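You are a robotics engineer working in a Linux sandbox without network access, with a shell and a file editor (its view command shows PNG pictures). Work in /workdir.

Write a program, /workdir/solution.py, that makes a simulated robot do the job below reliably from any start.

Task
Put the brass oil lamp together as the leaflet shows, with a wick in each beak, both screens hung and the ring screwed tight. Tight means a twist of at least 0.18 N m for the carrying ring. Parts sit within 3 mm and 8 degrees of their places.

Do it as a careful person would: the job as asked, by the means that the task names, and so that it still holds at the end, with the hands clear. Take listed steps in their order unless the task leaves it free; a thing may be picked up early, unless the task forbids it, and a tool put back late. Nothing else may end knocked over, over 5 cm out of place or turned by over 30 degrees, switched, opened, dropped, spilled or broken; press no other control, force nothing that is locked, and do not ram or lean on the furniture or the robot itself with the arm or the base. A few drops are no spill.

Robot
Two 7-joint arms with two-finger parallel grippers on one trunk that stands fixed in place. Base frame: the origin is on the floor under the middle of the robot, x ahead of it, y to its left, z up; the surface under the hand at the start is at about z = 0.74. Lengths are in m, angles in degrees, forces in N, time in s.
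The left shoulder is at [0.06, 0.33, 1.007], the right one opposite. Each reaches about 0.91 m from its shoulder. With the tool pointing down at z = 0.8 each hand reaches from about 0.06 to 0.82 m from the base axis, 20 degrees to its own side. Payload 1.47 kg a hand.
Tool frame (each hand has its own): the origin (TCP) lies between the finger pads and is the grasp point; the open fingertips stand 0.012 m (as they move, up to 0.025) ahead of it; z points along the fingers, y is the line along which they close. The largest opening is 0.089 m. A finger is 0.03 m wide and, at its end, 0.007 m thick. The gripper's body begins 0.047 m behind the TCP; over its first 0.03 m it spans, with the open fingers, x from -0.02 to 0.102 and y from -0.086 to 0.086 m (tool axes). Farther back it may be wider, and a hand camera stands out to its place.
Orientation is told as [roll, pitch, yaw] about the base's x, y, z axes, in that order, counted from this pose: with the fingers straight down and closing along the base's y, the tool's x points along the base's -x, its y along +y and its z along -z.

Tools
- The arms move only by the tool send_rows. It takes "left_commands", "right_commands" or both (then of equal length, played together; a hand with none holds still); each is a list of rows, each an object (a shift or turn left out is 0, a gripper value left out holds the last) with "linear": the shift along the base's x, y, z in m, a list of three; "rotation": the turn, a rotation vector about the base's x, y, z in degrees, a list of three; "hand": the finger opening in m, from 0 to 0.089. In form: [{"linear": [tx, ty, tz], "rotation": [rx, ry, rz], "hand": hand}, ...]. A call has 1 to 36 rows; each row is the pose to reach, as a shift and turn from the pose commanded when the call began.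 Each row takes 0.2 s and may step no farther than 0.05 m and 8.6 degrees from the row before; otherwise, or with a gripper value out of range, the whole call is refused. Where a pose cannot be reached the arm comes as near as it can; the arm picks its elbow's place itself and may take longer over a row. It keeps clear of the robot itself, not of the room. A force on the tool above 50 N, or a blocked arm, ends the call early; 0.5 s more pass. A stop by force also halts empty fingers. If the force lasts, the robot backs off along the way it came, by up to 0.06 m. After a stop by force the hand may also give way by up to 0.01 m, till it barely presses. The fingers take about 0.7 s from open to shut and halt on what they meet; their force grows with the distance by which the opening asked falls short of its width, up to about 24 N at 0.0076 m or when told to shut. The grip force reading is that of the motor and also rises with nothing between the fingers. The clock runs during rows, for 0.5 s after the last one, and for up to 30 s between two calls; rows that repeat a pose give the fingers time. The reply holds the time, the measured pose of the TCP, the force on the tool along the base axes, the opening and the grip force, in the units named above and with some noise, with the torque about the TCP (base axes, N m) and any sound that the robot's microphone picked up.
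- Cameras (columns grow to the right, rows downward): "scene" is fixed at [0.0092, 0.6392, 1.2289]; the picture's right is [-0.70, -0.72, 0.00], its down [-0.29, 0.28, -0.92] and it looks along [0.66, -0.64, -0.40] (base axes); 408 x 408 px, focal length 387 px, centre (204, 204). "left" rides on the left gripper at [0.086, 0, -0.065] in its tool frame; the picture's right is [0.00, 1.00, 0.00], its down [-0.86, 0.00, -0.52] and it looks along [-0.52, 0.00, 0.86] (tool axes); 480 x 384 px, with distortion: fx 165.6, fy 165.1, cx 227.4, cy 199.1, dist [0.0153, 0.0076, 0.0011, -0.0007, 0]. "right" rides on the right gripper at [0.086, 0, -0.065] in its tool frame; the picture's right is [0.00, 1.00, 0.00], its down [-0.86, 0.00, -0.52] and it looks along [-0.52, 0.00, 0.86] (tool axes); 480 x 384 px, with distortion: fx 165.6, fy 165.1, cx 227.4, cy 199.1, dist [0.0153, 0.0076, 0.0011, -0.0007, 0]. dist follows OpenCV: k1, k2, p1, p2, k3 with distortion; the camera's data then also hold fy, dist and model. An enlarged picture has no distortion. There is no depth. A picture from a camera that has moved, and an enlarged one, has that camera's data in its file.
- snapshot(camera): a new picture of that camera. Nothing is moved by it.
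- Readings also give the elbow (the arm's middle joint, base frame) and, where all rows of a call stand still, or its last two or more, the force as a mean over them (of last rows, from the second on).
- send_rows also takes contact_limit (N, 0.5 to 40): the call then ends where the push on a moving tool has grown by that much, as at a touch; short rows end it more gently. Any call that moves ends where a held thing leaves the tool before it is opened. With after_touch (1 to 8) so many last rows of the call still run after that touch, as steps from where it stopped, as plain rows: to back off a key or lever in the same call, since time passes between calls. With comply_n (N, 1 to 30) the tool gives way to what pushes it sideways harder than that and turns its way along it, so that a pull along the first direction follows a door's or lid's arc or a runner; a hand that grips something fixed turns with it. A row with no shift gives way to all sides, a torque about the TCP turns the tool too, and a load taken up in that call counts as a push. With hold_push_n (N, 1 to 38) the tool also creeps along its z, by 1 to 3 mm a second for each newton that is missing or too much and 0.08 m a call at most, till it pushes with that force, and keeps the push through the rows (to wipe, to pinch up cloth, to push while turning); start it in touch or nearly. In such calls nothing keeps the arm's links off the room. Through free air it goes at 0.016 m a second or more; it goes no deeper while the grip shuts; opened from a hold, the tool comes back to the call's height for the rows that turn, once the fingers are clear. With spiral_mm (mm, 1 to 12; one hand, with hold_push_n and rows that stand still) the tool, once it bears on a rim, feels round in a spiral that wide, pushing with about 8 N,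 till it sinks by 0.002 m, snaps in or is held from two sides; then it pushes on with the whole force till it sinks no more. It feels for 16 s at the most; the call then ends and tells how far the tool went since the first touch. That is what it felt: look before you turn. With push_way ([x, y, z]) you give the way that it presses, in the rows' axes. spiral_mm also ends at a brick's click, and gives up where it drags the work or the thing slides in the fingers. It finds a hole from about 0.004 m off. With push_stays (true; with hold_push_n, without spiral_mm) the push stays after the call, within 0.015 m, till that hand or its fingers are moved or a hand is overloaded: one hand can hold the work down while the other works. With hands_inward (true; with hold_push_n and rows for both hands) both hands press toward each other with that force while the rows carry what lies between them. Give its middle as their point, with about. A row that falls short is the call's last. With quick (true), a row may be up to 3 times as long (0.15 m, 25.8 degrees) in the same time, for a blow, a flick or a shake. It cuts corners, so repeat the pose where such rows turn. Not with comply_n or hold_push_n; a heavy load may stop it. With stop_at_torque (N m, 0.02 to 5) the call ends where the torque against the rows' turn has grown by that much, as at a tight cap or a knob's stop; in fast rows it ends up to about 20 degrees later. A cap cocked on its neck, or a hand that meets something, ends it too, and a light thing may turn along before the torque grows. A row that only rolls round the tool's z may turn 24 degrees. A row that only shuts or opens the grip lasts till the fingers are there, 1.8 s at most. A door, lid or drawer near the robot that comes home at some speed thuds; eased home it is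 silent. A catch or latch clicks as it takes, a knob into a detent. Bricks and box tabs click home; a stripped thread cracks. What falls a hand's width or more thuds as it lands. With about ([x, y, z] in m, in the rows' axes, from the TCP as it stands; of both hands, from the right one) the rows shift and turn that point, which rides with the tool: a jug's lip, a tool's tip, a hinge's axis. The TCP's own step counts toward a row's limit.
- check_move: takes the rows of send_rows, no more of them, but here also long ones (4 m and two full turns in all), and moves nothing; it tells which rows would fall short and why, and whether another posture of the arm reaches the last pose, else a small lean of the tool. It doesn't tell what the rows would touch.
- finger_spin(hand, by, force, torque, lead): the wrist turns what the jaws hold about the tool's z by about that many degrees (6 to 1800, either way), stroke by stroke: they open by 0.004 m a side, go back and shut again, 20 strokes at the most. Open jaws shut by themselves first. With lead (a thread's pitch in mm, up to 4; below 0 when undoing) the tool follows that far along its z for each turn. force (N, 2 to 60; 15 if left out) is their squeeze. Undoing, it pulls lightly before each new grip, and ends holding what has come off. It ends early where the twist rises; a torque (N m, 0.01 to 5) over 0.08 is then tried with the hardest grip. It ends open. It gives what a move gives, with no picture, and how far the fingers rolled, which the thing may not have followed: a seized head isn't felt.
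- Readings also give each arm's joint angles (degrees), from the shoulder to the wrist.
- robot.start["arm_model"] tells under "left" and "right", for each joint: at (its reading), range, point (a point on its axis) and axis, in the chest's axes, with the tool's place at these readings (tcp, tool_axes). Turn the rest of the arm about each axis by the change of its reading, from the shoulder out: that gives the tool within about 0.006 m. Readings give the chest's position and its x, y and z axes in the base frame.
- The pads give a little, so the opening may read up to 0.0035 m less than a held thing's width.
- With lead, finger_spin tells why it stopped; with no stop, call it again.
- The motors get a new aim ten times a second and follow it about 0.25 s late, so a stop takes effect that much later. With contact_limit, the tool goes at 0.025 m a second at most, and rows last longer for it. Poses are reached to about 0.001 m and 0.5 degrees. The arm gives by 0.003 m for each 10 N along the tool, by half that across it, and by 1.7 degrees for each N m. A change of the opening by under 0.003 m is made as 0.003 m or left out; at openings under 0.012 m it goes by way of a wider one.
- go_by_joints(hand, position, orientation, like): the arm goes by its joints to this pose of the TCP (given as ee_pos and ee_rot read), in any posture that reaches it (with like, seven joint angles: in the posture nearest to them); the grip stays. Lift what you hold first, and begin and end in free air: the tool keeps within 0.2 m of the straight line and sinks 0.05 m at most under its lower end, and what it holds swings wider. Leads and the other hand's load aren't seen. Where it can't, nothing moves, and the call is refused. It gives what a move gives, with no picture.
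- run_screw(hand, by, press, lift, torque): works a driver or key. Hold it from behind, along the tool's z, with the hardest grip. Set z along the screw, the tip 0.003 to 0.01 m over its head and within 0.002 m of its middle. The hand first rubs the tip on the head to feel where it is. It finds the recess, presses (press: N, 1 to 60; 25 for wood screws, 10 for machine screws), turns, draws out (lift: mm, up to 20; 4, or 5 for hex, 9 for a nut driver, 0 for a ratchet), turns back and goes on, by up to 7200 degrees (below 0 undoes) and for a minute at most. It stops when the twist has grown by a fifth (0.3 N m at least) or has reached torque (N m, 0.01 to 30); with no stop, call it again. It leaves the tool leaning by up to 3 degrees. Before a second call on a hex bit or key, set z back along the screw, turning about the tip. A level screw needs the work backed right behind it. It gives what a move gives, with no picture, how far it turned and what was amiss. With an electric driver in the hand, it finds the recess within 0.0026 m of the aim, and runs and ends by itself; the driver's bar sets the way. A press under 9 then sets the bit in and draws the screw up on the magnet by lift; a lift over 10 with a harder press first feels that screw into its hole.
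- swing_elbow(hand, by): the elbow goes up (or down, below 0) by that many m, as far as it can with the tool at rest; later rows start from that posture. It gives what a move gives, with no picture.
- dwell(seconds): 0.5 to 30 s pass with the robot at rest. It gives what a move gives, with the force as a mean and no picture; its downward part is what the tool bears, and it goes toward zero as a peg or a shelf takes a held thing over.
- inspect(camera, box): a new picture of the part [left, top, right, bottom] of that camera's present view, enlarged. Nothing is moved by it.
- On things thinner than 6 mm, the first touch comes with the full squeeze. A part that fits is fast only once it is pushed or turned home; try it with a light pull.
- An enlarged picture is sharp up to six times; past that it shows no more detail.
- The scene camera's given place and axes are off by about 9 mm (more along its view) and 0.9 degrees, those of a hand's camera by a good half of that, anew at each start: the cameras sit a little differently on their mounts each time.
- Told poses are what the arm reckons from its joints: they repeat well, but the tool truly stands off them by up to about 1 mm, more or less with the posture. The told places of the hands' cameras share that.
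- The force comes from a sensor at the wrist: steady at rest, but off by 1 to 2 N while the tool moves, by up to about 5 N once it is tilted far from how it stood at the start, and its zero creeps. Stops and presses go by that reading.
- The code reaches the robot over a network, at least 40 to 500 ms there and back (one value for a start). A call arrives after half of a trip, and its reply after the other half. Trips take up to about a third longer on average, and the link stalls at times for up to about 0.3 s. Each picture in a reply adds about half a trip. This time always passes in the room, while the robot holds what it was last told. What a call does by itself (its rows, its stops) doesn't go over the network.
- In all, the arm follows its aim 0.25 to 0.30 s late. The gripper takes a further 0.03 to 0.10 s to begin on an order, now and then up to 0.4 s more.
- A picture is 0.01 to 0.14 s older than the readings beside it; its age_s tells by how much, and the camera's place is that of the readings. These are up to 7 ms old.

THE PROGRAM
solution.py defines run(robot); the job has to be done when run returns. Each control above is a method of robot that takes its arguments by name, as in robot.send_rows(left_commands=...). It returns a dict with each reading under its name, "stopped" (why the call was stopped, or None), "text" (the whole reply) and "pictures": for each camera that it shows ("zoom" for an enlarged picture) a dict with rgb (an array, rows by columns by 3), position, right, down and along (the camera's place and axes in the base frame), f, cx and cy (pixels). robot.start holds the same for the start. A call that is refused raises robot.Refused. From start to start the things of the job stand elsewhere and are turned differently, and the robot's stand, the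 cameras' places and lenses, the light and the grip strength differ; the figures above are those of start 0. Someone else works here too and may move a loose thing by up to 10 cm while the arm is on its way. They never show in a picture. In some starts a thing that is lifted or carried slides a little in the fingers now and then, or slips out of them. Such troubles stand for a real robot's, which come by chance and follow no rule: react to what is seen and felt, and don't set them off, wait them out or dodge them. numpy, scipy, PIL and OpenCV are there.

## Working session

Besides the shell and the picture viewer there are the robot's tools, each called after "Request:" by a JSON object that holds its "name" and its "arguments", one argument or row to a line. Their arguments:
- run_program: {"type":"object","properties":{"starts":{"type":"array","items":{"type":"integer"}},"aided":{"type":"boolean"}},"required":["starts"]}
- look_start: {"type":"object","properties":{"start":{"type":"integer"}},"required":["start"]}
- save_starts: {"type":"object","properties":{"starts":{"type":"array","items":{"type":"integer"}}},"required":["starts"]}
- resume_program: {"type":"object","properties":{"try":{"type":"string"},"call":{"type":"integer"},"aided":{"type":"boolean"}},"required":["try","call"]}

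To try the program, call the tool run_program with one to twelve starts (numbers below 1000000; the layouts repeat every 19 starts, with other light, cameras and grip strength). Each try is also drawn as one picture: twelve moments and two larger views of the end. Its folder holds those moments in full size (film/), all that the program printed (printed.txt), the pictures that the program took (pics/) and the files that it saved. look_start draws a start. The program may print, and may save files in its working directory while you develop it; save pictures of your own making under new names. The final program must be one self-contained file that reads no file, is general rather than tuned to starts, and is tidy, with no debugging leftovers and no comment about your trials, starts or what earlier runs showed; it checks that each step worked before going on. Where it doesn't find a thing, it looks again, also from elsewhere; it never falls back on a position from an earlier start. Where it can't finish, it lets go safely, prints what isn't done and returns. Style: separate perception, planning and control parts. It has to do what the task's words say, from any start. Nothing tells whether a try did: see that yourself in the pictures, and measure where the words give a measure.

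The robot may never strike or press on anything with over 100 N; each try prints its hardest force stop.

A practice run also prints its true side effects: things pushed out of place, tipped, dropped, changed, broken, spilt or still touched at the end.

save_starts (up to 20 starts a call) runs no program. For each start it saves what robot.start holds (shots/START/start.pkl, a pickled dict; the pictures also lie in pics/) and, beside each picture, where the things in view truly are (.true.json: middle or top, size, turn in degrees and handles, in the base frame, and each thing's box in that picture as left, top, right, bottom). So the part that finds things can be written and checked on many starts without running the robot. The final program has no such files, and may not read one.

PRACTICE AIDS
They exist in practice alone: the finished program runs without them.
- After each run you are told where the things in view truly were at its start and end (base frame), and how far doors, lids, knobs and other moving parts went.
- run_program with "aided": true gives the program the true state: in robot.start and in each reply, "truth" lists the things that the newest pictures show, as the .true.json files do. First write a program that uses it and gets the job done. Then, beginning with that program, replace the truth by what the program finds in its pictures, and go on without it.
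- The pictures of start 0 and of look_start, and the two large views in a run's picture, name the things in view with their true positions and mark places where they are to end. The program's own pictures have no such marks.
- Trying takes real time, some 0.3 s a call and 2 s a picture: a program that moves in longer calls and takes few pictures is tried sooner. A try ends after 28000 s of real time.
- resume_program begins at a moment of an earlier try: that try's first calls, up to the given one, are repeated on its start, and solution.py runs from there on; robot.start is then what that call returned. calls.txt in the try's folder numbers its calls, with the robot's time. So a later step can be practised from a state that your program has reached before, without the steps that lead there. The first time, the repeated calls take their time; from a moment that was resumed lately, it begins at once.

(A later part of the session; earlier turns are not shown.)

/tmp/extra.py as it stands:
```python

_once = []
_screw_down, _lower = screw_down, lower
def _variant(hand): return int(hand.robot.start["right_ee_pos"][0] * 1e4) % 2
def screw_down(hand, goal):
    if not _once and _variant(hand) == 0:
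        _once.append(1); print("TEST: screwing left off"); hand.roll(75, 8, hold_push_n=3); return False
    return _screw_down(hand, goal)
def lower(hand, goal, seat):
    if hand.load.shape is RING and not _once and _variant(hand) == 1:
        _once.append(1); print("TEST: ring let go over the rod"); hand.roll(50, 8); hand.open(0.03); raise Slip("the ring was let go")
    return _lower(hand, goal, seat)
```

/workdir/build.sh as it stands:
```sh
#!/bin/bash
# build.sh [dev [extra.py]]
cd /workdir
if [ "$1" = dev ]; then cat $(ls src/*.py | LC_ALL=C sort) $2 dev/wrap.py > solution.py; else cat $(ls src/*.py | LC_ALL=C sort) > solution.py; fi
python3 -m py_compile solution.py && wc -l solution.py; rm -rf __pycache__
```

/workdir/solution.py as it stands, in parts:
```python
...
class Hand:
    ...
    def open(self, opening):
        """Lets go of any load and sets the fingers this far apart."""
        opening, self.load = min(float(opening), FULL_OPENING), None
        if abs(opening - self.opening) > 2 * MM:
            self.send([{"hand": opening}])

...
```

View /workdir/runs/044_start260/film.png

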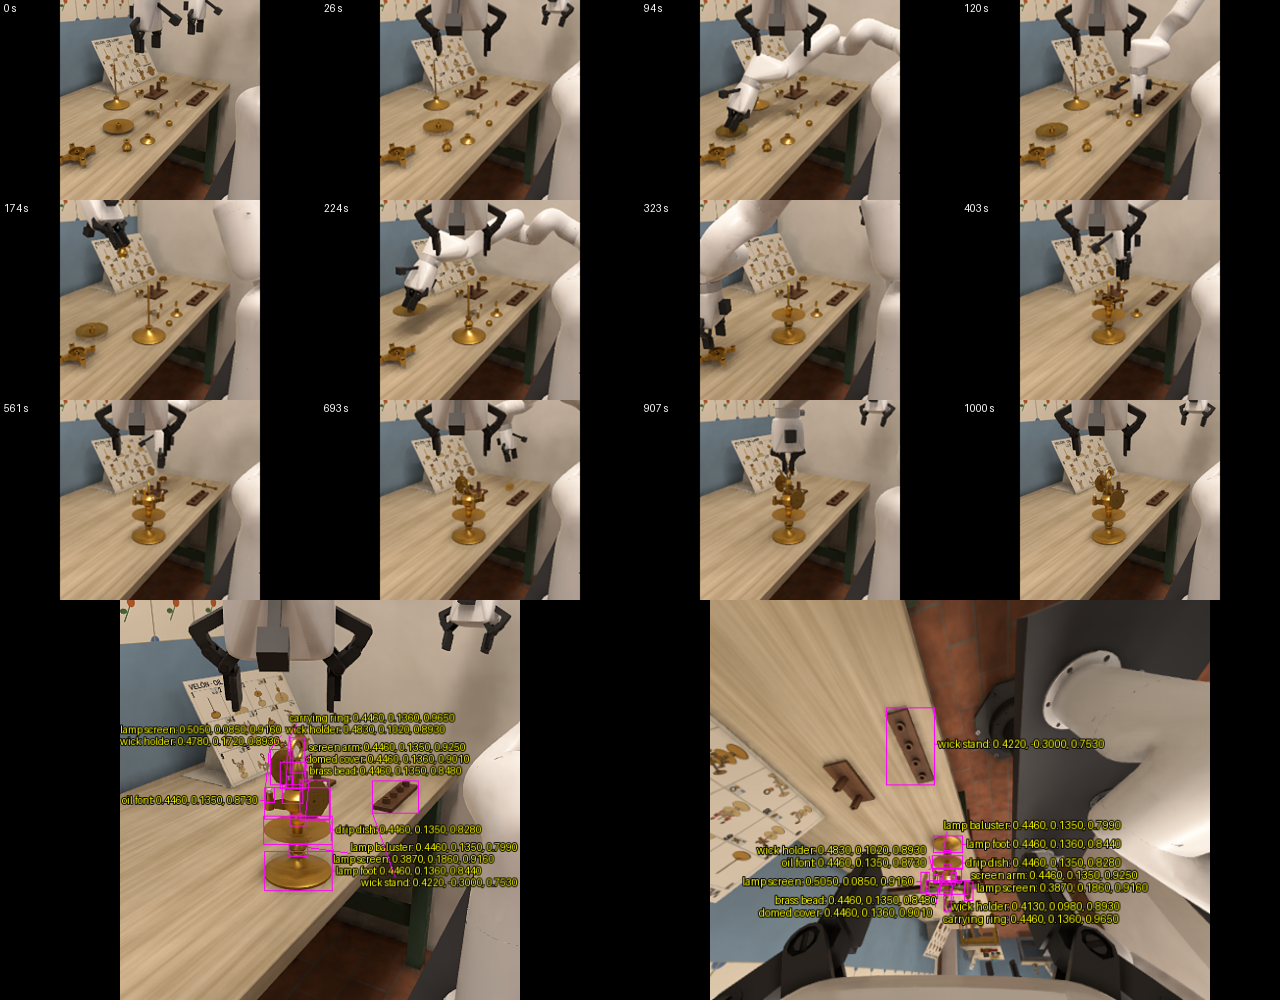

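View /workdir/runs/044_start251/film.png

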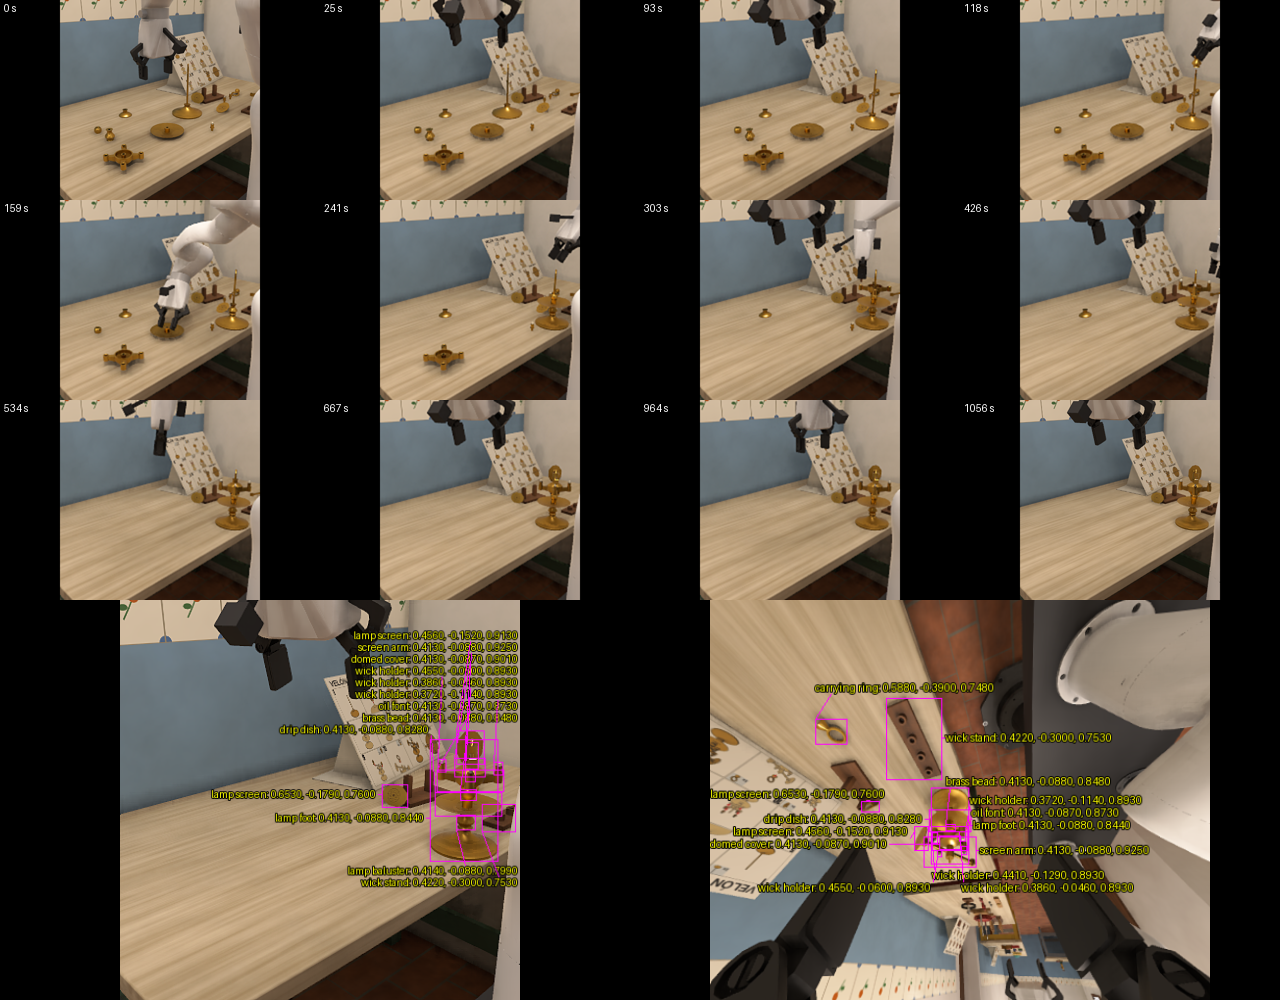

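```bash
cd /workdir; rm -rf /tmp/src_044; cp -r src /tmp/src_044; cp solution.py /tmp/solution_044.py; ./build.sh dev; python3 - <<'E'
import re
for s in (260,254):
    L=[l.split() for l in open(f'runs/044_start{s}/calls.txt')]
    print(s,len(L))
L=[l.split() for l in open('runs/044_start260/calls.txt')]
print(' '.join(f"{a[0]}:{float(a[1]):.0f}{a[3][0]}" for a in L[300:470]))
E
```

```text
2796 solution.py
260 500
254 989
301:594s 302:596s 303:596i 304:597i 305:612g 306:614g 307:615s 308:616i 309:619s 310:619i 311:622s 312:624s 313:627s 314:630g 315:632g 316:632i 317:632i 318:636s 319:636i 320:636i 321:638s 322:644s 323:646s 324:647s 325:648s 326:649i 327:649i 328:654s 329:656g 330:658g 331:660g 332:661g 333:662i 334:666s 335:666i 336:670s 337:671s 338:673s 339:676g 340:680s 341:682s 342:684s 343:686g 344:688s 345:688i 346:691g 347:692g 348:693i 349:696g 350:700g 351:700i 352:704g 353:704i 354:711g 355:717g 356:717i 357:718i 358:720g 359:720i 360:720i 361:724g 362:724i 363:725i 364:727g 365:727i 366:727i 367:730g 368:733g 369:737g 370:737i 371:737i 372:739g 373:740i 374:740i 375:744g 376:744i 377:744i 378:746g 379:746i 380:747i 381:752g 382:752i 383:754g 384:754i 385:758g 386:762g 387:762i 388:765g 389:765i 390:772s 391:774g 392:775i 393:778s 394:778i 395:781s 396:783s 397:786s 398:788g 399:790g 400:790i 401:791i 402:794s 403:794i 404:794i 405:796s 406:802s 407:804s 408:805s 409:807s 410:807i 411:807i 412:811s 413:813g 414:815g 415:815i 416:819s 417:819i 418:822s 419:823s 420:826s 421:830g 422:833g 423:834s 424:836g 425:837i 426:837i 427:840s 428:845s 429:846s 430:847s 431:850s 432:854g 433:856s 434:858g 435:860g 436:860i 437:861i 438:864s 439:864i 440:864i 441:866s 442:870s 443:888s 444:889s 445:891s 446:895s 447:897s 448:899s 449:900s 450:902s 451:907s 452:908s 453:911s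 454:912s 455:913s 456:919s 457:920s 458:923s 459:924s 460:925s 461:931s 462:932s 463:935s 464:936s 465:937s 466:942s 467:944s 468:946s 469:948s 470:949s
```

Request:
{"name": "run_program", "arguments": {
  "starts": [251,254,260]
}}

```text
start 251: the program ran to its end; ended at 824 s after 449 calls; force stops 0; side effects: none; picture: runs/045_start251/film.png
truly, at the start (base frame, m): lamp foot middle [0.598, -0.041, 0.844], turned -8.0 degrees; lamp baluster middle [0.628, 0.317, 0.759], turned -166.0 degrees; drip dish middle [0.53, 0.141, 0.75], turned -109.0 degrees; brass bead middle [0.703, 0.319, 0.75], turned 139.0 degrees; oil font middle [0.477, 0.369, 0.755], turned 53.0 degrees; wick holder middle [0.535, -0.207, 0.747], turned 101.0 degrees; wick holder middle [0.427, 0.017, 0.757], turned -37.0 degrees; wick holder middle [0.562, -0.255, 0.757], turned 162.0 degrees; wick holder middle [0.57, -0.314, 0.757], turned 168.0 degrees; domed cover middle [0.762, 0.155, 0.753], turned -156.0 degrees; screen arm middle [0.501, -0.499, 0.751], turned -107.0 degrees; lamp screen middle [0.653, -0.179, 0.76], turned 97.0 degrees; lamp screen middle [0.512, -0.173, 0.746], turned 93.0 degrees; carrying ring middle [0.588, -0.39, 0.748], turned -163.0 degrees; wick stand middle [0.422, -0.3, 0.753], turned -90.0 degrees
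truly, at the end (base frame, m): lamp foot middle [0.414, -0.088, 0.844], turned 1.0 degrees; lamp baluster middle [0.414, -0.089, 0.799], turned 23.0 degrees; drip dish middle [0.414, -0.088, 0.828], turned -150.0 degrees; brass bead middle [0.414, -0.089, 0.848], turned -64.0 degrees; oil font middle [0.414, -0.088, 0.873], turned 33.0 degrees; wick holder middle [0.441, -0.129, 0.893], turned 124.0 degrees; wick holder middle [0.372, -0.115, 0.893], turned -60.0 degrees; wick holder middle [0.455, -0.061, 0.893], turned -179.0 degrees; wick holder middle [0.387, -0.046, 0.893], turned -86.0 degrees; domed cover middle [0.414, -0.089, 0.901], turned 157.0 degrees; screen arm middle [0.414, -0.088, 0.925], turned 122.0 degrees; lamp screen middle [0.372, -0.022, 0.916], turned 122.0 degrees; lamp screen middle [0.455, -0.154, 0.916], turned -58.0 degrees; carrying ring middle [0.414, -0.088, 0.965], turned -108.0 degrees; wick stand middle [0.422, -0.3, 0.753], turned -90.0 degrees
The lamp is put together, with the ring tightened to 0.27 N m.

start 254: the program ran to its end; ended at 1859 s after 956 calls; force stops 0; side effects: none; picture: runs/045_start254/film.png
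truly, at the start (base frame, m): lamp foot middle [0.657, 0.02, 0.844], turned -83.0 degrees; lamp baluster middle [0.441, 0.202, 0.759], turned 80.0 degrees; drip dish middle [0.62, 0.214, 0.75], turned -86.0 degrees; brass bead middle [0.403, 0.044, 0.75], turned 55.0 degrees; oil font middle [0.467, 0.372, 0.755], turned -74.0 degrees; wick holder middle [0.371, -0.255, 0.757], turned 144.0 degrees; wick holder middle [0.66, -0.416, 0.757], turned -177.0 degrees; wick holder middle [0.544, -0.418, 0.757], turned 76.0 degrees; wick holder middle [0.357, -0.349, 0.757], turned 37.0 degrees; domed cover middle [0.768, 0.344, 0.753], turned 62.0 degrees; screen arm middle [0.605, -0.323, 0.751], turned -7.0 degrees; lamp screen middle [0.535, -0.156, 0.746], turned 40.0 degrees; lamp screen middle [0.383, -0.095, 0.746], turned 0.0 degrees; carrying ring middle [0.598, -0.4, 0.748], turned -15.0 degrees; wick stand middle [0.422, -0.25, 0.753], turned -90.0 degrees; screen rest middle [0.637, -0.2, 0.772], turned -90.0 degrees
truly, at the end (base frame, m): lamp foot middle [0.5, 0.01, 0.844], turned -81.0 degrees; lamp baluster middle [0.5, 0.009, 0.799], turned -2.0 degrees; drip dish middle [0.5, 0.01, 0.828], turned -153.0 degrees; brass bead middle [0.501, 0.009, 0.848], turned 16.0 degrees; oil font middle [0.501, 0.009, 0.873], turned -57.0 degrees; wick holder middle [0.527, -0.033, 0.893], turned 103.0 degrees; wick holder middle [0.459, -0.018, 0.893], turned -131.0 degrees; wick holder middle [0.542, 0.036, 0.893], turned 120.0 degrees; wick holder middle [0.474, 0.051, 0.893], turned 150.0 degrees; domed cover middle [0.5, 0.009, 0.901], turned 32.0 degrees; screen arm middle [0.501, 0.01, 0.925], turned 123.0 degrees; lamp screen middle [0.458, 0.075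, 0.916], turned 123.0 degrees; lamp screen middle [0.543, -0.056, 0.916], turned -57.0 degrees; carrying ring middle [0.598, -0.4, 0.748], turned -15.0 degrees; wick stand middle [0.422, -0.25, 0.753], turned -90.0 degrees
Trying again: the oil font slipped out of the fingers.
Trying again: the screen is not seen in its seat.
Trying again: no screen is to be seen.
Trying again: no screen is to be seen.
Trying again: no screen is to be seen.
Trying again: no screen is to be seen.
Trying again: no screen is to be seen.
Trying again: no screen is to be seen.
Trying again: no screen is to be seen.
Giving up: no screen is to be seen.
Not done: screen not mounted, carrying ring not mounted, ring not tight.

start 260: the program ran to its end; ended at 924 s after 454 calls; force stops 0; side effects: none; picture: runs/045_start260/film.png
truly, at the start (base frame, m): lamp foot middle [0.728, -0.033, 0.844], turned 2.0 degrees; lamp baluster middle [0.46, 0.252, 0.759], turned 131.0 degrees; drip dish middle [0.581, 0.141, 0.75], turned -20.0 degrees; brass bead middle [0.419, 0.026, 0.75], turned 141.0 degrees; oil font middle [0.562, 0.368, 0.755], turned -115.0 degrees; wick holder middle [0.699, -0.162, 0.757], turned 161.0 degrees; wick holder middle [0.489, -0.008, 0.757], turned 73.0 degrees; wick holder middle [0.526, -0.101, 0.757], turned 39.0 degrees; wick holder middle [0.476, -0.157, 0.757], turned -149.0 degrees; domed cover middle [0.432, 0.168, 0.753], turned 20.0 degrees; screen arm middle [0.461, -0.497, 0.751], turned 172.0 degrees; lamp screen middle [0.542, -0.033, 0.746], turned -51.0 degrees; lamp screen middle [0.703, -0.447, 0.758], turned -61.0 degrees; carrying ring middle [0.735, -0.229, 0.748], turned 72.0 degrees; wick stand middle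 [0.422, -0.3, 0.753], turned -90.0 degrees; screen rest middle [0.637, -0.25, 0.772], turned -90.0 degrees
truly, at the end (base frame, m): lamp foot middle [0.446, 0.136, 0.844], turned 1.0 degrees; lamp baluster middle [0.446, 0.136, 0.799], turned 114.0 degrees; drip dish middle [0.446, 0.136, 0.828], turned -153.0 degrees; brass bead middle [0.446, 0.136, 0.848], turned 149.0 degrees; oil font middle [0.445, 0.136, 0.873], turned -128.0 degrees; wick holder middle [0.414, 0.097, 0.893], turned -157.0 degrees; wick holder middle [0.485, 0.105, 0.893], turned 79.0 degrees; wick holder middle [0.406, 0.167, 0.893], turned 61.0 degrees; wick holder middle [0.477, 0.175, 0.893], turned -68.0 degrees; domed cover middle [0.446, 0.136, 0.901], turned 17.0 degrees; screen arm middle [0.446, 0.136, 0.925], turned 142.0 degrees; lamp screen middle [0.508, 0.088, 0.916], turned -38.0 degrees; lamp screen middle [0.384, 0.184, 0.916], turned 142.0 degrees; carrying ring middle [0.446, 0.136, 0.965], turned -81.0 degrees; wick stand middle [0.422, -0.3, 0.753], turned -90.0 degrees
The lamp is put together, with the ring tightened to 0.27 N m.
```

```bash
cd /workdir; wc -l src/*; grep -n "MISHAP in [^m]\|STOCK m\|^REST\|^NUDGE\|SEATED.*\|TRACE" runs/045_start254/log.txt | tail -60
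```

```text
   118 src/a_geometry.py
   133 src/b_shapes.py
   305 src/c_vision.py
   326 src/c_vision_find.py
   172 src/c_vision_track.py
   274 src/d_kinematics.py
   604 src/e_planning.py
   145 src/f_control.py
   615 src/g_job.py
  2692 total
34:STOCK missing []
86:SEATED baluster True d[ 0.2 -0.1 -0.4] r[-0.   0.  -0.2] s0.88/34
121:SEATED drip dish True d[0.  0.1 0.4] r[-0.1 -0.2  0.3] s0.78/221
155:SEATED bead None d[ 0.2  0.1 -0.3] r[ 0. -0. -0.] s1.00/6
174:MISHAP in put_on the oil font slipped out of the fingers
213:REST#32 oil font n4 [508.  319.9 754.9] t0 m0.71 []
215:STOCK missing [] font[508.  319.9 755. ]t0
246:SEATED oil font True d[-0.   0.4 -0.3] r[-0.3  0.2  0.4] s0.98/227
277:SEATED wick holder True d[-0.4 -0.2 -0.5] r[ 0.1 -0.1 -0. ] s0.87/15
305:SEATED wick holder None d[ 0.1 -0.  -0.5] r[ 0.1 -0.1 -0. ] s0.93/13
337:SEATED wick holder True d[-0.2  0.1  0.1] r[-0.2 -0.1 -0.3] s0.93/14
369:SEATED wick holder None d[0. 0. 0.] r[0. 0. 0.] s0.00/0
404:SEATED cover True d[ 0.1 -0.2 -0.3] r[-0.9 -0.1 -0.3] s1.00/50
436:SEATED screen arm True d[0.1 0.4 0.6] r[ 0.4 -0.  -0.3] s0.72/115
469:SEATED screen True d[-0.5 -0.4  0.1] r[-1.4  0.3 -1.4] s0.86/81
502:SEATED screen False d[0.1 4.4 2. ] r[ 2.6  1.3 -1.8] s1.00/113
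514:SEATED screen False d[-0.1  4.1 -0.9] r[-1.9 -0.3 -0.4] s0.61/252
515:MISHAP in put_on the screen is not seen in its seat
547:SEATED screen False d[ 0.1 -0.1 -0.7] r[-0.1 -0.1  0.2] s0.11/49
556:SEATED screen False d[0.5 0.  2.6] r[-1.3  1.1 -2.4] s0.33/225
610:STOCK missing ['screen']
694:STOCK missing ['screen']
778:STOCK missing ['screen']
862:STOCK missing ['screen']
946:STOCK missing ['screen']
1030:STOCK missing ['screen']
1114:STOCK missing ['screen']
1117:TRACE Traceback (most recent call last):
```

```bash
cd /workdir; cat src/g_job.py
```

```text
# ======================================================================================
# The job: moving about and looking
# ======================================================================================

SURVEY_WINDOWS = ((32, 70, 232, 230), (222, 70, 422, 230))
SURVEY_SHIFTS = ((0, 0), (0.07, 0.08), (-0.05, -0.1))


def travel(world, hand, posture):
    route = None if posture is None else plan_travel(world.space(hand), hand.q, posture, hand.boxes)
    if route is None:
        raise Mishap(f"the {hand.name} arm has no free way")
    for goal in route:
        hand.swing(goal)


def park(world, hand):
    if abs(hand.tool - hand.chain.forward(hand.home)[0]).max() > 0.02:
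        travel(world, hand, hand.home)
    hand.open(FULL_OPENING)


def approach(world, reach):
    """Takes an empty hand to the entry of a piece of work, with its fingers set for it."""
    hand = reach.hand
    hand.open(min(hand.opening, reach.opening))
    travel(world, hand, reach.posture)
    hand.open(reach.opening)


def view_through(world, hand, windows):
    pictures = [hand.picture(window) for window in windows]
    blinds = []
    for each in world.hands:
        poses, halves = hand_boxes(each.opening)
        blinds.append([column[:-2 if each is hand else None] for column in (each.tool @ poses, halves + MM)])
    return View(pictures, hand.camera, merged(blinds))


def look(world, hand, things, margin=0.012):
    """An enlarged view of the things."""
    corners = [box_corners(thing.boxes(margin)) for thing in things]
    return view_through(world, hand, [hand.camera.window(hand.tool, np.vstack(corners))])


def look_twice(world, hand, things, margin=0.012):
    """Views of the things from a hand and from the other one."""
    return [look(world, each, things, margin) for each in (hand, world.other(hand))]


def visit(world, hand, lookouts):
    """Takes a hand's camera to each of the lookouts that it can reach, and pauses there."""
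    park(world, world.other(hand))
    for lookout in lookouts:
        posture = plan_lookout(world, hand, *lookout)
        if posture is not None:
            travel(world, hand, posture)
            hand.open(FULL_OPENING)
            yield


def survey(world, shift):
    """Views of the whole table from both hands."""
    return [view_through(world, hand, SURVEY_WINDOWS)
            for hand in world.hands for _ in visit(world, hand, far_lookouts(world.table, hand, shift))]


def look_around(world, part):
    """Views of a part from near by and from several sides."""
    views = []
    for hand in sorted(world.hands, key=lambda hand: norm(hand.chain.shoulder - part.middle)):
        if len(views) < 2:
            views += [look(world, hand, [part], 0.02) for _ in visit(world, hand, near_lookouts(part, hand))]
    return views


def examine(world, part):
    """Looks closely at a loose part, to learn how it lies. Returns whether it is there."""
    others = [thing for thing in world.things if thing is not part]
    if found := find_rest(part.shape, look_around(world, part), others, world.table):
        part.frame = settle(found).frame
    return found is not None


def in_seat(world, part, views):
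    """Whether a part sits on the lamp, or None if that is hidden. If the views deny it, it gets a closer look."""
    seen = seen_in_seat(part, views, world.things)
    return bool(seen_in_seat(part, look_around(world, part), world.things)) if seen is False else seen


def first_look(world):
    """Finds the table and the things on it, and how the cameras sit."""
    hands, top, wide = world.hands, world.table.top, []
    world.things = [Thing(UNSEEN, pose((0.3, 0, top)))]
    for hand in hands:
        hand.move(raised(hand.tool, max(top + 0.35 - hand.tool[2, 3], 0)), stride=0.03)
    for hand in hands:
        tools = [tool_pose((0.4, hand.side * 0.25, top + 0.38), (0, 0, hand.side * yaw)) for yaw in (0, 10, 20)]
        travel(world, hand, plan_stop(world.space(hand), tools, np.arange(3)))
        wide.append(view_through(world, hand, [(0, 0, *hand.camera.size)]))
        learn_table_colour(wide[-1])
    world.table = find_table(wide)
    world.things.append(find_leaflet(wide, world.table))
    for hand in hands:
        hand.home = plan_home(world, hand)
    views = survey(world, SURVEY_SHIFTS[0])
    calibrate(views, [find_leaflet(wide + views, world.table)], world.table)
    things, scene = [], [find_leaflet(wide + views, world.table)]
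    for shift in (None, *SURVEY_SHIFTS[1:]):
        if missing(things):
            views += survey(world, shift) if shift else []
            things += find_things(missing(things), views, scene + things, world.table)
            fit(things, views, things + scene, (2, 1.5, 1, 1), [hand.camera for hand in hands])
    world.things = [settle(thing) for thing in things] + [find_leaflet(wide + views, world.table)]
    world.lamp = world.loose(FOOT)


def missing(things):
    shapes = [thing.shape for thing in things]
    return [shape for shape, count in STOCK.items() for _ in range(count - shapes.count(shape))]


def find_lamp(world, views):
    """Finds the lamp again, where it was or elsewhere. Returns whether the views show it."""
    body = as_one(world.lamp)
    others = [thing for thing in world.things if thing not in world.lamp and thing.certain]
    if not find_again(body, views, others, world.table):
        return False
    shift_members(world.lamp, body)
    locate_turning(world.lamp, views, others + world.lamp)
    return True


def view_lamp(world):
    """Views of the whole lamp from where both hands wait."""
    for hand in world.hands:
        park(world, hand)
    return look_twice(world, world.hands[0], world.lamp, 0.04)


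def take_stock(world):
    """Looks the table and the lamp over again, from other places too, for whatever is not where it was.

    A doubted part counts to the lamp if it is seen in its seat, or if that is hidden and the part is nowhere else.
    The ring may stand high and face any way there; it is felt for when it is tightened.
    """
    foot, views, hidden = world.lamp[0], [], []
    doubted = [(part.shape, inverse(foot.frame) @ part.frame) for part in world.lamp[1:] if not part.certain]
    world.lamp = [part for part in world.lamp if part.certain or part is foot]
    balance_arm(world.lamp)
    for shift in SURVEY_SHIFTS:
        views += survey(world, shift)
        lamp_found = find_lamp(world, views)
        for thing in world.loose():
            if thing.shape.colour == WOOD:
                find_again(thing, views, world.things, world.table)
            elif thing.shape.colour == BRASS and not (thing.certain and confirm(thing, views, world.things)):
                world.things.remove(thing)
        if lamp_found and doubted:
            sights = view_lamp(world)
            locate_lamp(world.lamp, sights, world.things)
            for part in (Thing(shape, foot.frame @ seat) for shape, seat in doubted):
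                if part.shape in (FONT, ARM):
                    locate_turning([part], sights, world.things)
                balance_arm([*map(replace, world.lamp), part])
                seen = in_seat(world, part, sights)
                hidden += [part] * (seen is None or part.shape is RING)
                if seen:
                    world.mount(part)
            doubted = []
        turned_up = find_things(missing(world.things), views, world.things, world.table)
        world.things += map(settle, turned_up)
        for part in turned_up:
            examine(world, part)
        if lamp_found and not missing(world.things):
            return
    for part in hidden:
        if part.shape in missing(world.things):
            world.mount(part)


def check_lamp(world, views, parts):
    """Checks that the views show the lamp, and none of these parts out of its seat."""
    found = locate_lamp(world.lamp, views, world.things)
    for part in parts:
        part.certain = found and in_seat(world, part, views) is not False
    if not found:
        raise Mishap("the lamp is not where it was")
    for part in parts:
        if not part.certain:
            raise Mishap(f"the {part.shape.name} is not seen in its seat")


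# ======================================================================================
# The job: handling parts
# ======================================================================================

RING_CLEARANCE, RING_PLAY = 0.058, 0.0105  # openings at which the fingers pass round the ring, and lead it loosely
TIGHT, AIMED_TORQUE = 0.18, 0.27  # N m; under a much harder twist the whole lamp would turn


def pick(world, reach):
    """Grips a part on the table, looking at it on the way down. Returns the tool's pose at the entry."""
    hand, part = reach.hand, reach.target
    park(world, world.other(hand))
    approach(world, reach)
    way, planned, part.certain = reach.way, part.frame, False
    try:
        for start, end in ((1, 0.45), (0.45, 0.06)):
            if not confirm(part, [look(world, hand, [part])], world.things):
                raise Mishap(f"the {part.shape.name} is not where it was")
            way = part.frame @ inverse(planned) @ reach.way
            legs = [(blend(way[-1], way[0], start), 1.5 * MM), (blend(way[-1], way[0], end), 5 * MM)]
            if met := hand.feel(legs + [(way[-1], 1.5 * MM)] * (start < 1), 4):
                break
        if norm((hand.tool - way[-1])[:3, 3]) > (3 if met else 5) * MM:
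            raise Mishap(f"the hand did not get down to the {part.shape.name}")
        if met:
            hand.move(raised(hand.tool, 1.5 * MM))
        part.rest = part.frame
        hand.grasp(part, reach.grip)
    except Mishap:
        hand.open(reach.opening)
        hand.move(way[0])
        raise
    return way[0]


def pass_over(world, giver, seat):
    """Hands a held part to the other hand, in a grip with which that one can seat it. Returns whether it could."""
    part, taker = giver.load, world.other(giver)
    space = world.free_space(taker, world.lamp, [part])
    onward = [plan_place(taker, space, part.shape, seat, grip) for grip in GRIPS[part.shape]]
    meeting = plan_meeting(world, giver, part, giver.grip, onward)
    if meeting is None:
        return False
    giving, taking = meeting
    travel(world, giver, giving.posture)
    approach(world, taking)
    views = look_twice(world, taker, [part])
    held = locate_load(part, giver.tool, views, world.things)
    fit([held], views, [thing for thing in world.things if thing is not part], cameras=[views[1].loosen()])
    way = held.frame @ giver.grip.tool @ inverse(giving.way[0]) @ taking.way
    try:
        taker.move(way[0], way[1])
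        if taker.feel([(way[-1], 3 * MM)], 4):
            raise Mishap(f"the {taker.name} hand met something on its way to the {part.shape.name}")
        part.frame = held.frame
        taker.grasp(part, taking.grip)
    except Mishap:
        taker.open(taking.opening)
        taker.move(way[0])
        raise
    giver.open(giving.opening)
    giver.move(giver.tool @ inverse(giving.way[0]) @ giving.way[-1])
    park(world, giver)
    return True


def align(world, hand, seat):
    """Brings a held part just over its seat by what both hands see. Returns the tool's pose at the seat."""
    part = hand.load
    for height in (seat.depth + 14 * MM, seat.depth + 9 * MM):
        things = [part, Thing(part.shape, raised(seat.frame, max(seat.depth - part.shape.height - 0.01, 0)))]
        views = look_twice(world, hand, things + [seat.host] * (seat.host.shape is not FOOT))
        held = locate_load(part, hand.tool, views, world.things)
        if not locate_lamp(world.lamp, views, [thing for thing in world.things if thing is not part], [held]):
            raise Mishap("the lamp is not where it was")
        hand.grip, part.frame = replace(hand.grip, tool=inverse(held.frame) @ hand.tool), held.frame
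        goal = seated_tool(hand, seat)
        hand.move(raised(goal, max(hand.tool[2, 3] - goal[2, 3], height)), raised(goal, height), stride=5 * MM)
    return goal


def lower(hand, goal, seat):
    """Lowers a held part towards its seat, slowly where it may catch. Returns whether it has got there.

    A part that has slid in the fingers arrives early; it counts as seated once it is also held from the sides.
    """
    stop = release_height(hand.load.shape, seat)
    leeway = stop + (5 * MM if hand.load.shape is RING else 2.5 * MM)
    marks = ((max(seat.depth - 19 * MM, stop + 3 * MM), 1.3 * MM), (stop + 3 * MM, 5 * MM), (stop or -9 * MM, MM))
    for spiral in (2.5 * MM, 4.5 * MM, None):
        start = hand.tool
        height = start[2, 3] - goal[2, 3]
        met = hand.feel([(raised(start, mark - height), stride) for mark, stride in marks if mark < height], 4.5)
        if hand.tool[2, 3] - goal[2, 3] < leeway:
            return met or seat.host.shape is FOOT
        if spiral:
            caught = hand.wriggle(spiral)
            if hand.tool[2, 3] - goal[2, 3] < -9 * MM:
                return False
            if hand.tool[2, 3] - goal[2, 3] < (9 * MM if caught else leeway):
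                return True
    return False


def insert(world, hand, seat):
    """Puts a held part into its seat and keeps hold of it. Returns the tool's pose for that."""
    for _ in range(3):
        goal = align(world, hand, seat)
        if lower(hand, goal, seat):
            return goal
        hand.move(raised(hand.tool, goal[2, 3] + seat.entry - hand.tool[2, 3]), stride=5 * MM)
    raise Mishap(f"the {hand.load.shape.name} does not go into its seat")


def tighten(hand, ring, grip):
    """Turns the snug ring on in small steps, from a fresh grip. Returns the twist that it has taken."""
    hand.open(grip.width + 0.012)
    rest, ring.frame = hand.torque, hand.tool @ inverse(grip.tool)
    hand.grasp(ring, grip)
    torques = [0.0]
    while len(torques) < 18 and np.mean(torques[-2:]) < AIMED_TORQUE:
        hand.roll(7, 7)
        torques.append(hand.torque - rest)
    return np.mean(torques[-2:])


def wound_back(place):
    """The posture at the entry of a place, with the wrist ready for a clockwise half turn."""
    return np.r_[place.posture[:6], -160 * DEG * place.hand.chain.roll_sense]


def screw_down(hand, goal):
    """Turns the ring, which the hand holds on the rod's thread, in half turns. Returns its twist once tight, or None.

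    Once the thread has taken, the fingers leave the ring some play: in a firm grip it would rock the lamp.
    """
    ring, grip = hand.load, hand.grip

    def turned():
        return (heading((inverse(goal) @ hand.tool)[:2, 0]) / DEG + 30) % 360 - 30

    hand.roll(40, 8, hold_push_n=3, stop_at_torque=0.12)
    for _ in range(14):
        hand.open(RING_PLAY)
        rest = hand.torque
        stopped = hand.roll(180 - turned(), 8, stop_at_torque=0.12)
        if (stopped or hand.torque - rest > 0.1) and (torque := tighten(hand, ring, grip)) > TIGHT + 0.03:
            return torque
        if turned() > 170:
            hand.open(RING_CLEARANCE)
            hand.roll(-180, 20)
            hand.move(goal @ about_z(turned()))
    return None


def line_up(world, hand):
    """Swings the screen arm into line with the beaks by the screen that the hand holds in its socket."""
    font, arm = world.mounted(FONT)[0], world.mounted(ARM)[0]
    angle = wrap(heading(font.frame[:2, 0]) - heading(arm.frame[:2, 0]), np.pi / 2)
    motion = twist(np.r_[0, 0, 0, 0, 0, angle], arm.frame[:3, 3])
    eased = raised(hand.tool, 4 * MM)
    hand.move(eased, motion @ eased, stride=2 * MM)
    for part in [arm] + world.mounted(SCREEN):
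        part.frame = motion @ part.frame


def leave(world, place, part, frame):
    """Lets go of a part that should now sit on the lamp in this pose, and draws back."""
    hand = place.hand
    hand.open(place.opening)
    part.frame, part.certain = frame, False
    world.mount(part)
    beneath = abs(hand.tool[2, 1]) > 0.15  # a finger that lies under the part has to come out before it goes up
    clear = hand.tool @ pose(-0.03 * beneath * Z)
    hand.move(clear, raised(clear, max(place.way[0, 2, 3] - hand.tool[2, 3], 0.01)))


def put_on(world, place):
    """Mounts a held part on the lamp, draws back and looks whether it sits there."""
    hand, seat, part = place.hand, place.target, place.hand.load
    try:
        travel(world, hand, wound_back(place) if part.shape is RING else place.posture)
        goal = insert(world, hand, seat)
    except Slip:
        if norm((hand.tool - place.way[0])[:2, 3]) < 0.03:
            leave(world, place, part, seat.frame)
        raise
    frame = goal @ inverse(hand.grip.tool)
    try:
        if part.shape is RING:
            world.ring_torque = screw_down(hand, goal)
            frame = pose(frame[:3, 3], part.frame[:3, :3])
        if part.shape is SCREEN:
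            line_up(world, hand)
    finally:
        leave(world, place, part, frame)
    check_lamp(world, look_twice(world, hand, [part] + [seat.host] * (seat.host.shape is not FOOT)), [part])


def put_down(world, place):
    """Sets a held part on the table."""
    hand, part, goal = place.hand, place.hand.load, place.way[-1]
    travel(world, hand, place.posture)
    hand.feel([(raised(goal, 6 * MM), 5 * MM), (raised(goal, -3 * MM), MM)], 3)
    hand.open(place.opening)
    standing = settle(part).frame[2, 2] > 0.99 and over_table(part) < MM
    hand.move(place.way[0])
    part.certain = confirm(part, [look(world, hand, [part])], world.things) if standing else examine(world, part)
    if not part.certain:
        raise Mishap(f"the {part.shape.name} has not stayed where it was put")


def transfer(world, reach, seat):
    """Takes a part from the table to a seat, by way of the other hand if need be."""
    hand, shape = reach.hand, reach.target.shape
    world.attempts[hand, reach.grip] += 1
    hand.move(pick(world, reach), stride=0.01)
    place = plan_place(hand, world.space(hand, work=world.lamp), shape, seat, hand.grip)
    if (place is None or place.cost > PASSING) and pass_over(world, hand, seat):
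        hand = world.other(hand)
        place = plan_place(hand, world.space(hand, work=world.lamp), shape, seat, hand.grip)
    if place is None:
        raise Mishap(f"the {shape.name} is not held in a way to seat it")
    (put_on if seat.host else put_down)(world, place)
    world.attempts.clear()


def nudge(world, reach):
    """Pushes a part along the table with shut fingers, and looks for it anew."""
    hand, way = reach.hand, reach.way
    world.attempts[tuple(unit((way[3] - way[2])[:3, 3]).round(1))] += 1
    park(world, world.other(hand))
    approach(world, reach)
    if hand.feel([(way[1], 5 * MM), (way[2], 2 * MM)], 4):
        hand.move(way[0])
        raise Mishap(f"the hand met something beside the {reach.target.shape.name}")
    reach.target.certain = False
    hand.feel([(way[-2], 3 * MM)], 8)
    hand.move(pose((way[-1] - way[-2])[:3, 3]) @ hand.tool)
    take_stock(world)


def unload(world, hand):
    """Sets a held part down on a free spot, as it lay before or as it lies best."""
    part = hand.load
    seats = spare_seats(world, part, [*natural_rests(part.shape), part.rest])
    for gap in (0, 6 * MM, 15 * MM):
        spots = [replace(seat, local=raised(seat.local, gap)) for seat in seats]
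        if place := cheapest(plan_place(hand, world.space(hand), part.shape, spot, hand.grip) for spot in spots):
            return put_down(world, place)
    raise Mishap(f"there is no room for the {part.shape.name}")


# ======================================================================================
# The job: its steps
# ======================================================================================

ORDER = (BALUSTER, DISH, BEAD, FONT, WICK, COVER, ARM, SCREEN, RING)


def next_shape(world):
    return next((shape for shape in ORDER if len(world.mounted(shape)) < STOCK[shape]), None)


def shift_foot(world):
    """Slides the foot along the table to the site; it is too heavy to hang safely by its smooth rod."""
    foot, reach = world.lamp[0], plan_shift(world)
    if reach is None:
        raise Mishap("no hand can move the foot")
    hand = reach.hand
    pick(world, replace(reach, way=reach.way[:2]))
    shift = (world.site - foot.frame[:3, 3]) * (1, 1, 0)
    try:
        hand.move(pose(shift + MM * Z) @ hand.tool, stride=max(norm(shift) / (MOST_ROWS - 1), 6 * MM))
    finally:
        hand.open(reach.opening)
        foot.frame = pose((*foot.frame[:2, 3], world.table.top))
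        hand.move(pose((reach.way[0] - reach.way[1])[:3, 3]) @ hand.tool)
    if not confirm(foot, [look(world, hand, [foot])], world.things) or norm(world.site - foot.frame[:3, 3]) > 0.02:
        raise Mishap("the foot has not got to the site")
    world.site = foot.frame[:3, 3].copy()


def make_room(world):
    """Brings the foot to a site that both hands reach well, and clears that first."""
    world.site, blocking = choose_site(world)
    for hand in world.hands:
        hand.home = plan_home(world, hand)
    for part in blocking:
        plan = plan_aside(world, part)
        if plan is None:
            raise Mishap(f"no hand can move the {part.shape.name} aside")
        transfer(world, *plan)
    if norm(world.site - world.lamp[0].frame[:3, 3]) > 2 * MM:
        shift_foot(world)


def mount_next(world):
    """Puts the next part on the lamp, or moves something that keeps the hands from it."""
    shape = next_shape(world)
    parts, seats = world.loose(shape), free_seats(world, shape)
    if not parts:
        raise Mishap(f"no {shape.name} is to be seen")
    plan = plan_fetch(world, parts, seats)
    if plan is None:
        for part in parts:
            examine(world, part)
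        plan = plan_fetch(world, parts, seats) or plan_clearing(world, parts, seats)
        plan = plan or plan_fetch(replace(world, daring=1.3 * MM), parts, seats)
    if plan is None and (reach := cheapest(plan_nudge(world, part) for part in parts)):
        return nudge(world, reach)
    for thing in neighbours(world, parts):
        plan = plan or plan_aside(world, thing)
    if plan is None:
        raise Mishap(f"no hand can get the {shape.name} to its seat")
    transfer(world, *plan)


def retighten(world):
    """Feels for a ring that has been left loose on the rod, and screws it down."""
    ring, grip = world.mounted(RING)[0], GRIPS[RING][0]
    below = [part for part in world.lamp if part is not ring]
    seat = free_seats(replace(world, lamp=below), RING)[0]
    place = cheapest(plan_place(hand, world.free_space(hand, below, [ring]), RING, seat, grip) for hand in world.hands)
    if place is None:
        raise Mishap("no hand can get at the ring")
    hand = place.hand
    park(world, world.other(hand))
    approach(world, replace(place, posture=wound_back(place), opening=RING_CLEARANCE))
    check_lamp(world, look_twice(world, hand, [ring]), [])
    goal = pose((seat.frame @ grip.tool)[:3, 3], hand.tool[:3, :3])
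    try:
        for turn in (0, 60, 120):
            if hand.load is None:
                hand.open(RING_CLEARANCE)
                hand.move(goal @ about_z(turn))
                ring.frame = hand.tool @ inverse(grip.tool)
                with suppress(Mishap):
                    hand.grasp(ring, grip)
        if hand.load is ring:
            world.ring_torque = screw_down(hand, goal)
    finally:
        hand.open(RING_CLEARANCE)
        hand.move(raised(hand.tool, seat.entry))
    if not world.ring_torque:
        raise Mishap("the ring has not got tight")


def last_look(world):
    """Looks the whole lamp over for the parts that nothing holds in their seats."""
    check_lamp(world, view_lamp(world), world.mounted(WICK) + world.mounted(SCREEN))


def recover(world):
    for hand in world.hands:
        if hand.load:
            part = hand.load
            park(world, world.other(hand))
            unload(world, hand)
            part.certain = False
    take_stock(world)


def assemble(world):
    first_look(world)
    if not world.lamp:
        raise Mishap("the foot is not to be seen")
    ready, troubled, mishaps = False, False, 0
    for _ in range(40):
        try:
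            if troubled:
                recover(world)
            troubled = False
            if not ready:
                make_room(world)
                ready = True
            if next_shape(world):
                mount_next(world)
            elif world.ring_torque:
                return last_look(world)
            else:
                retighten(world)
        except Mishap as mishap:
            print(f"Trying again: {mishap}.")
            troubled, mishaps = True, mishaps + 1
            if mishaps > 8:
                raise


def clear_hands(world):
    for hand in world.hands:
        try:
            if hand.load:
                unload(world, hand)
            park(world, hand)
        except Mishap as mishap:
            print(f"The {hand.name} hand could not be cleared: {mishap}.")


def report(world):
    seated = [part for part in world.lamp if part.certain]
    undone = [f"{shape.name} not mounted" for shape in missing(seated) if shape in ORDER]
    if not world.ring_torque:
        undone.append("ring not tight")
    if undone:
        print(f"Not done: {', '.join(undone)}.")
    else:
        print(f"The lamp is put together, with the ring tightened to {world.ring_torque:.2f} N m.")


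def run(robot):
    readings = dict(robot.start)
    hands = [Hand(robot, name, readings) for name in ("left", "right")]
    world = World(Table(0.2, 0.9, min(-0.55, hands[1].read("elbow")[1] - 0.12), 0.7), hands)
    try:
        assemble(world)
    except Exception as trouble:  # whatever it is, the hands still have to let go and draw back
        print(f"Giving up: {trouble}.")
    clear_hands(world)
    report(world)
```

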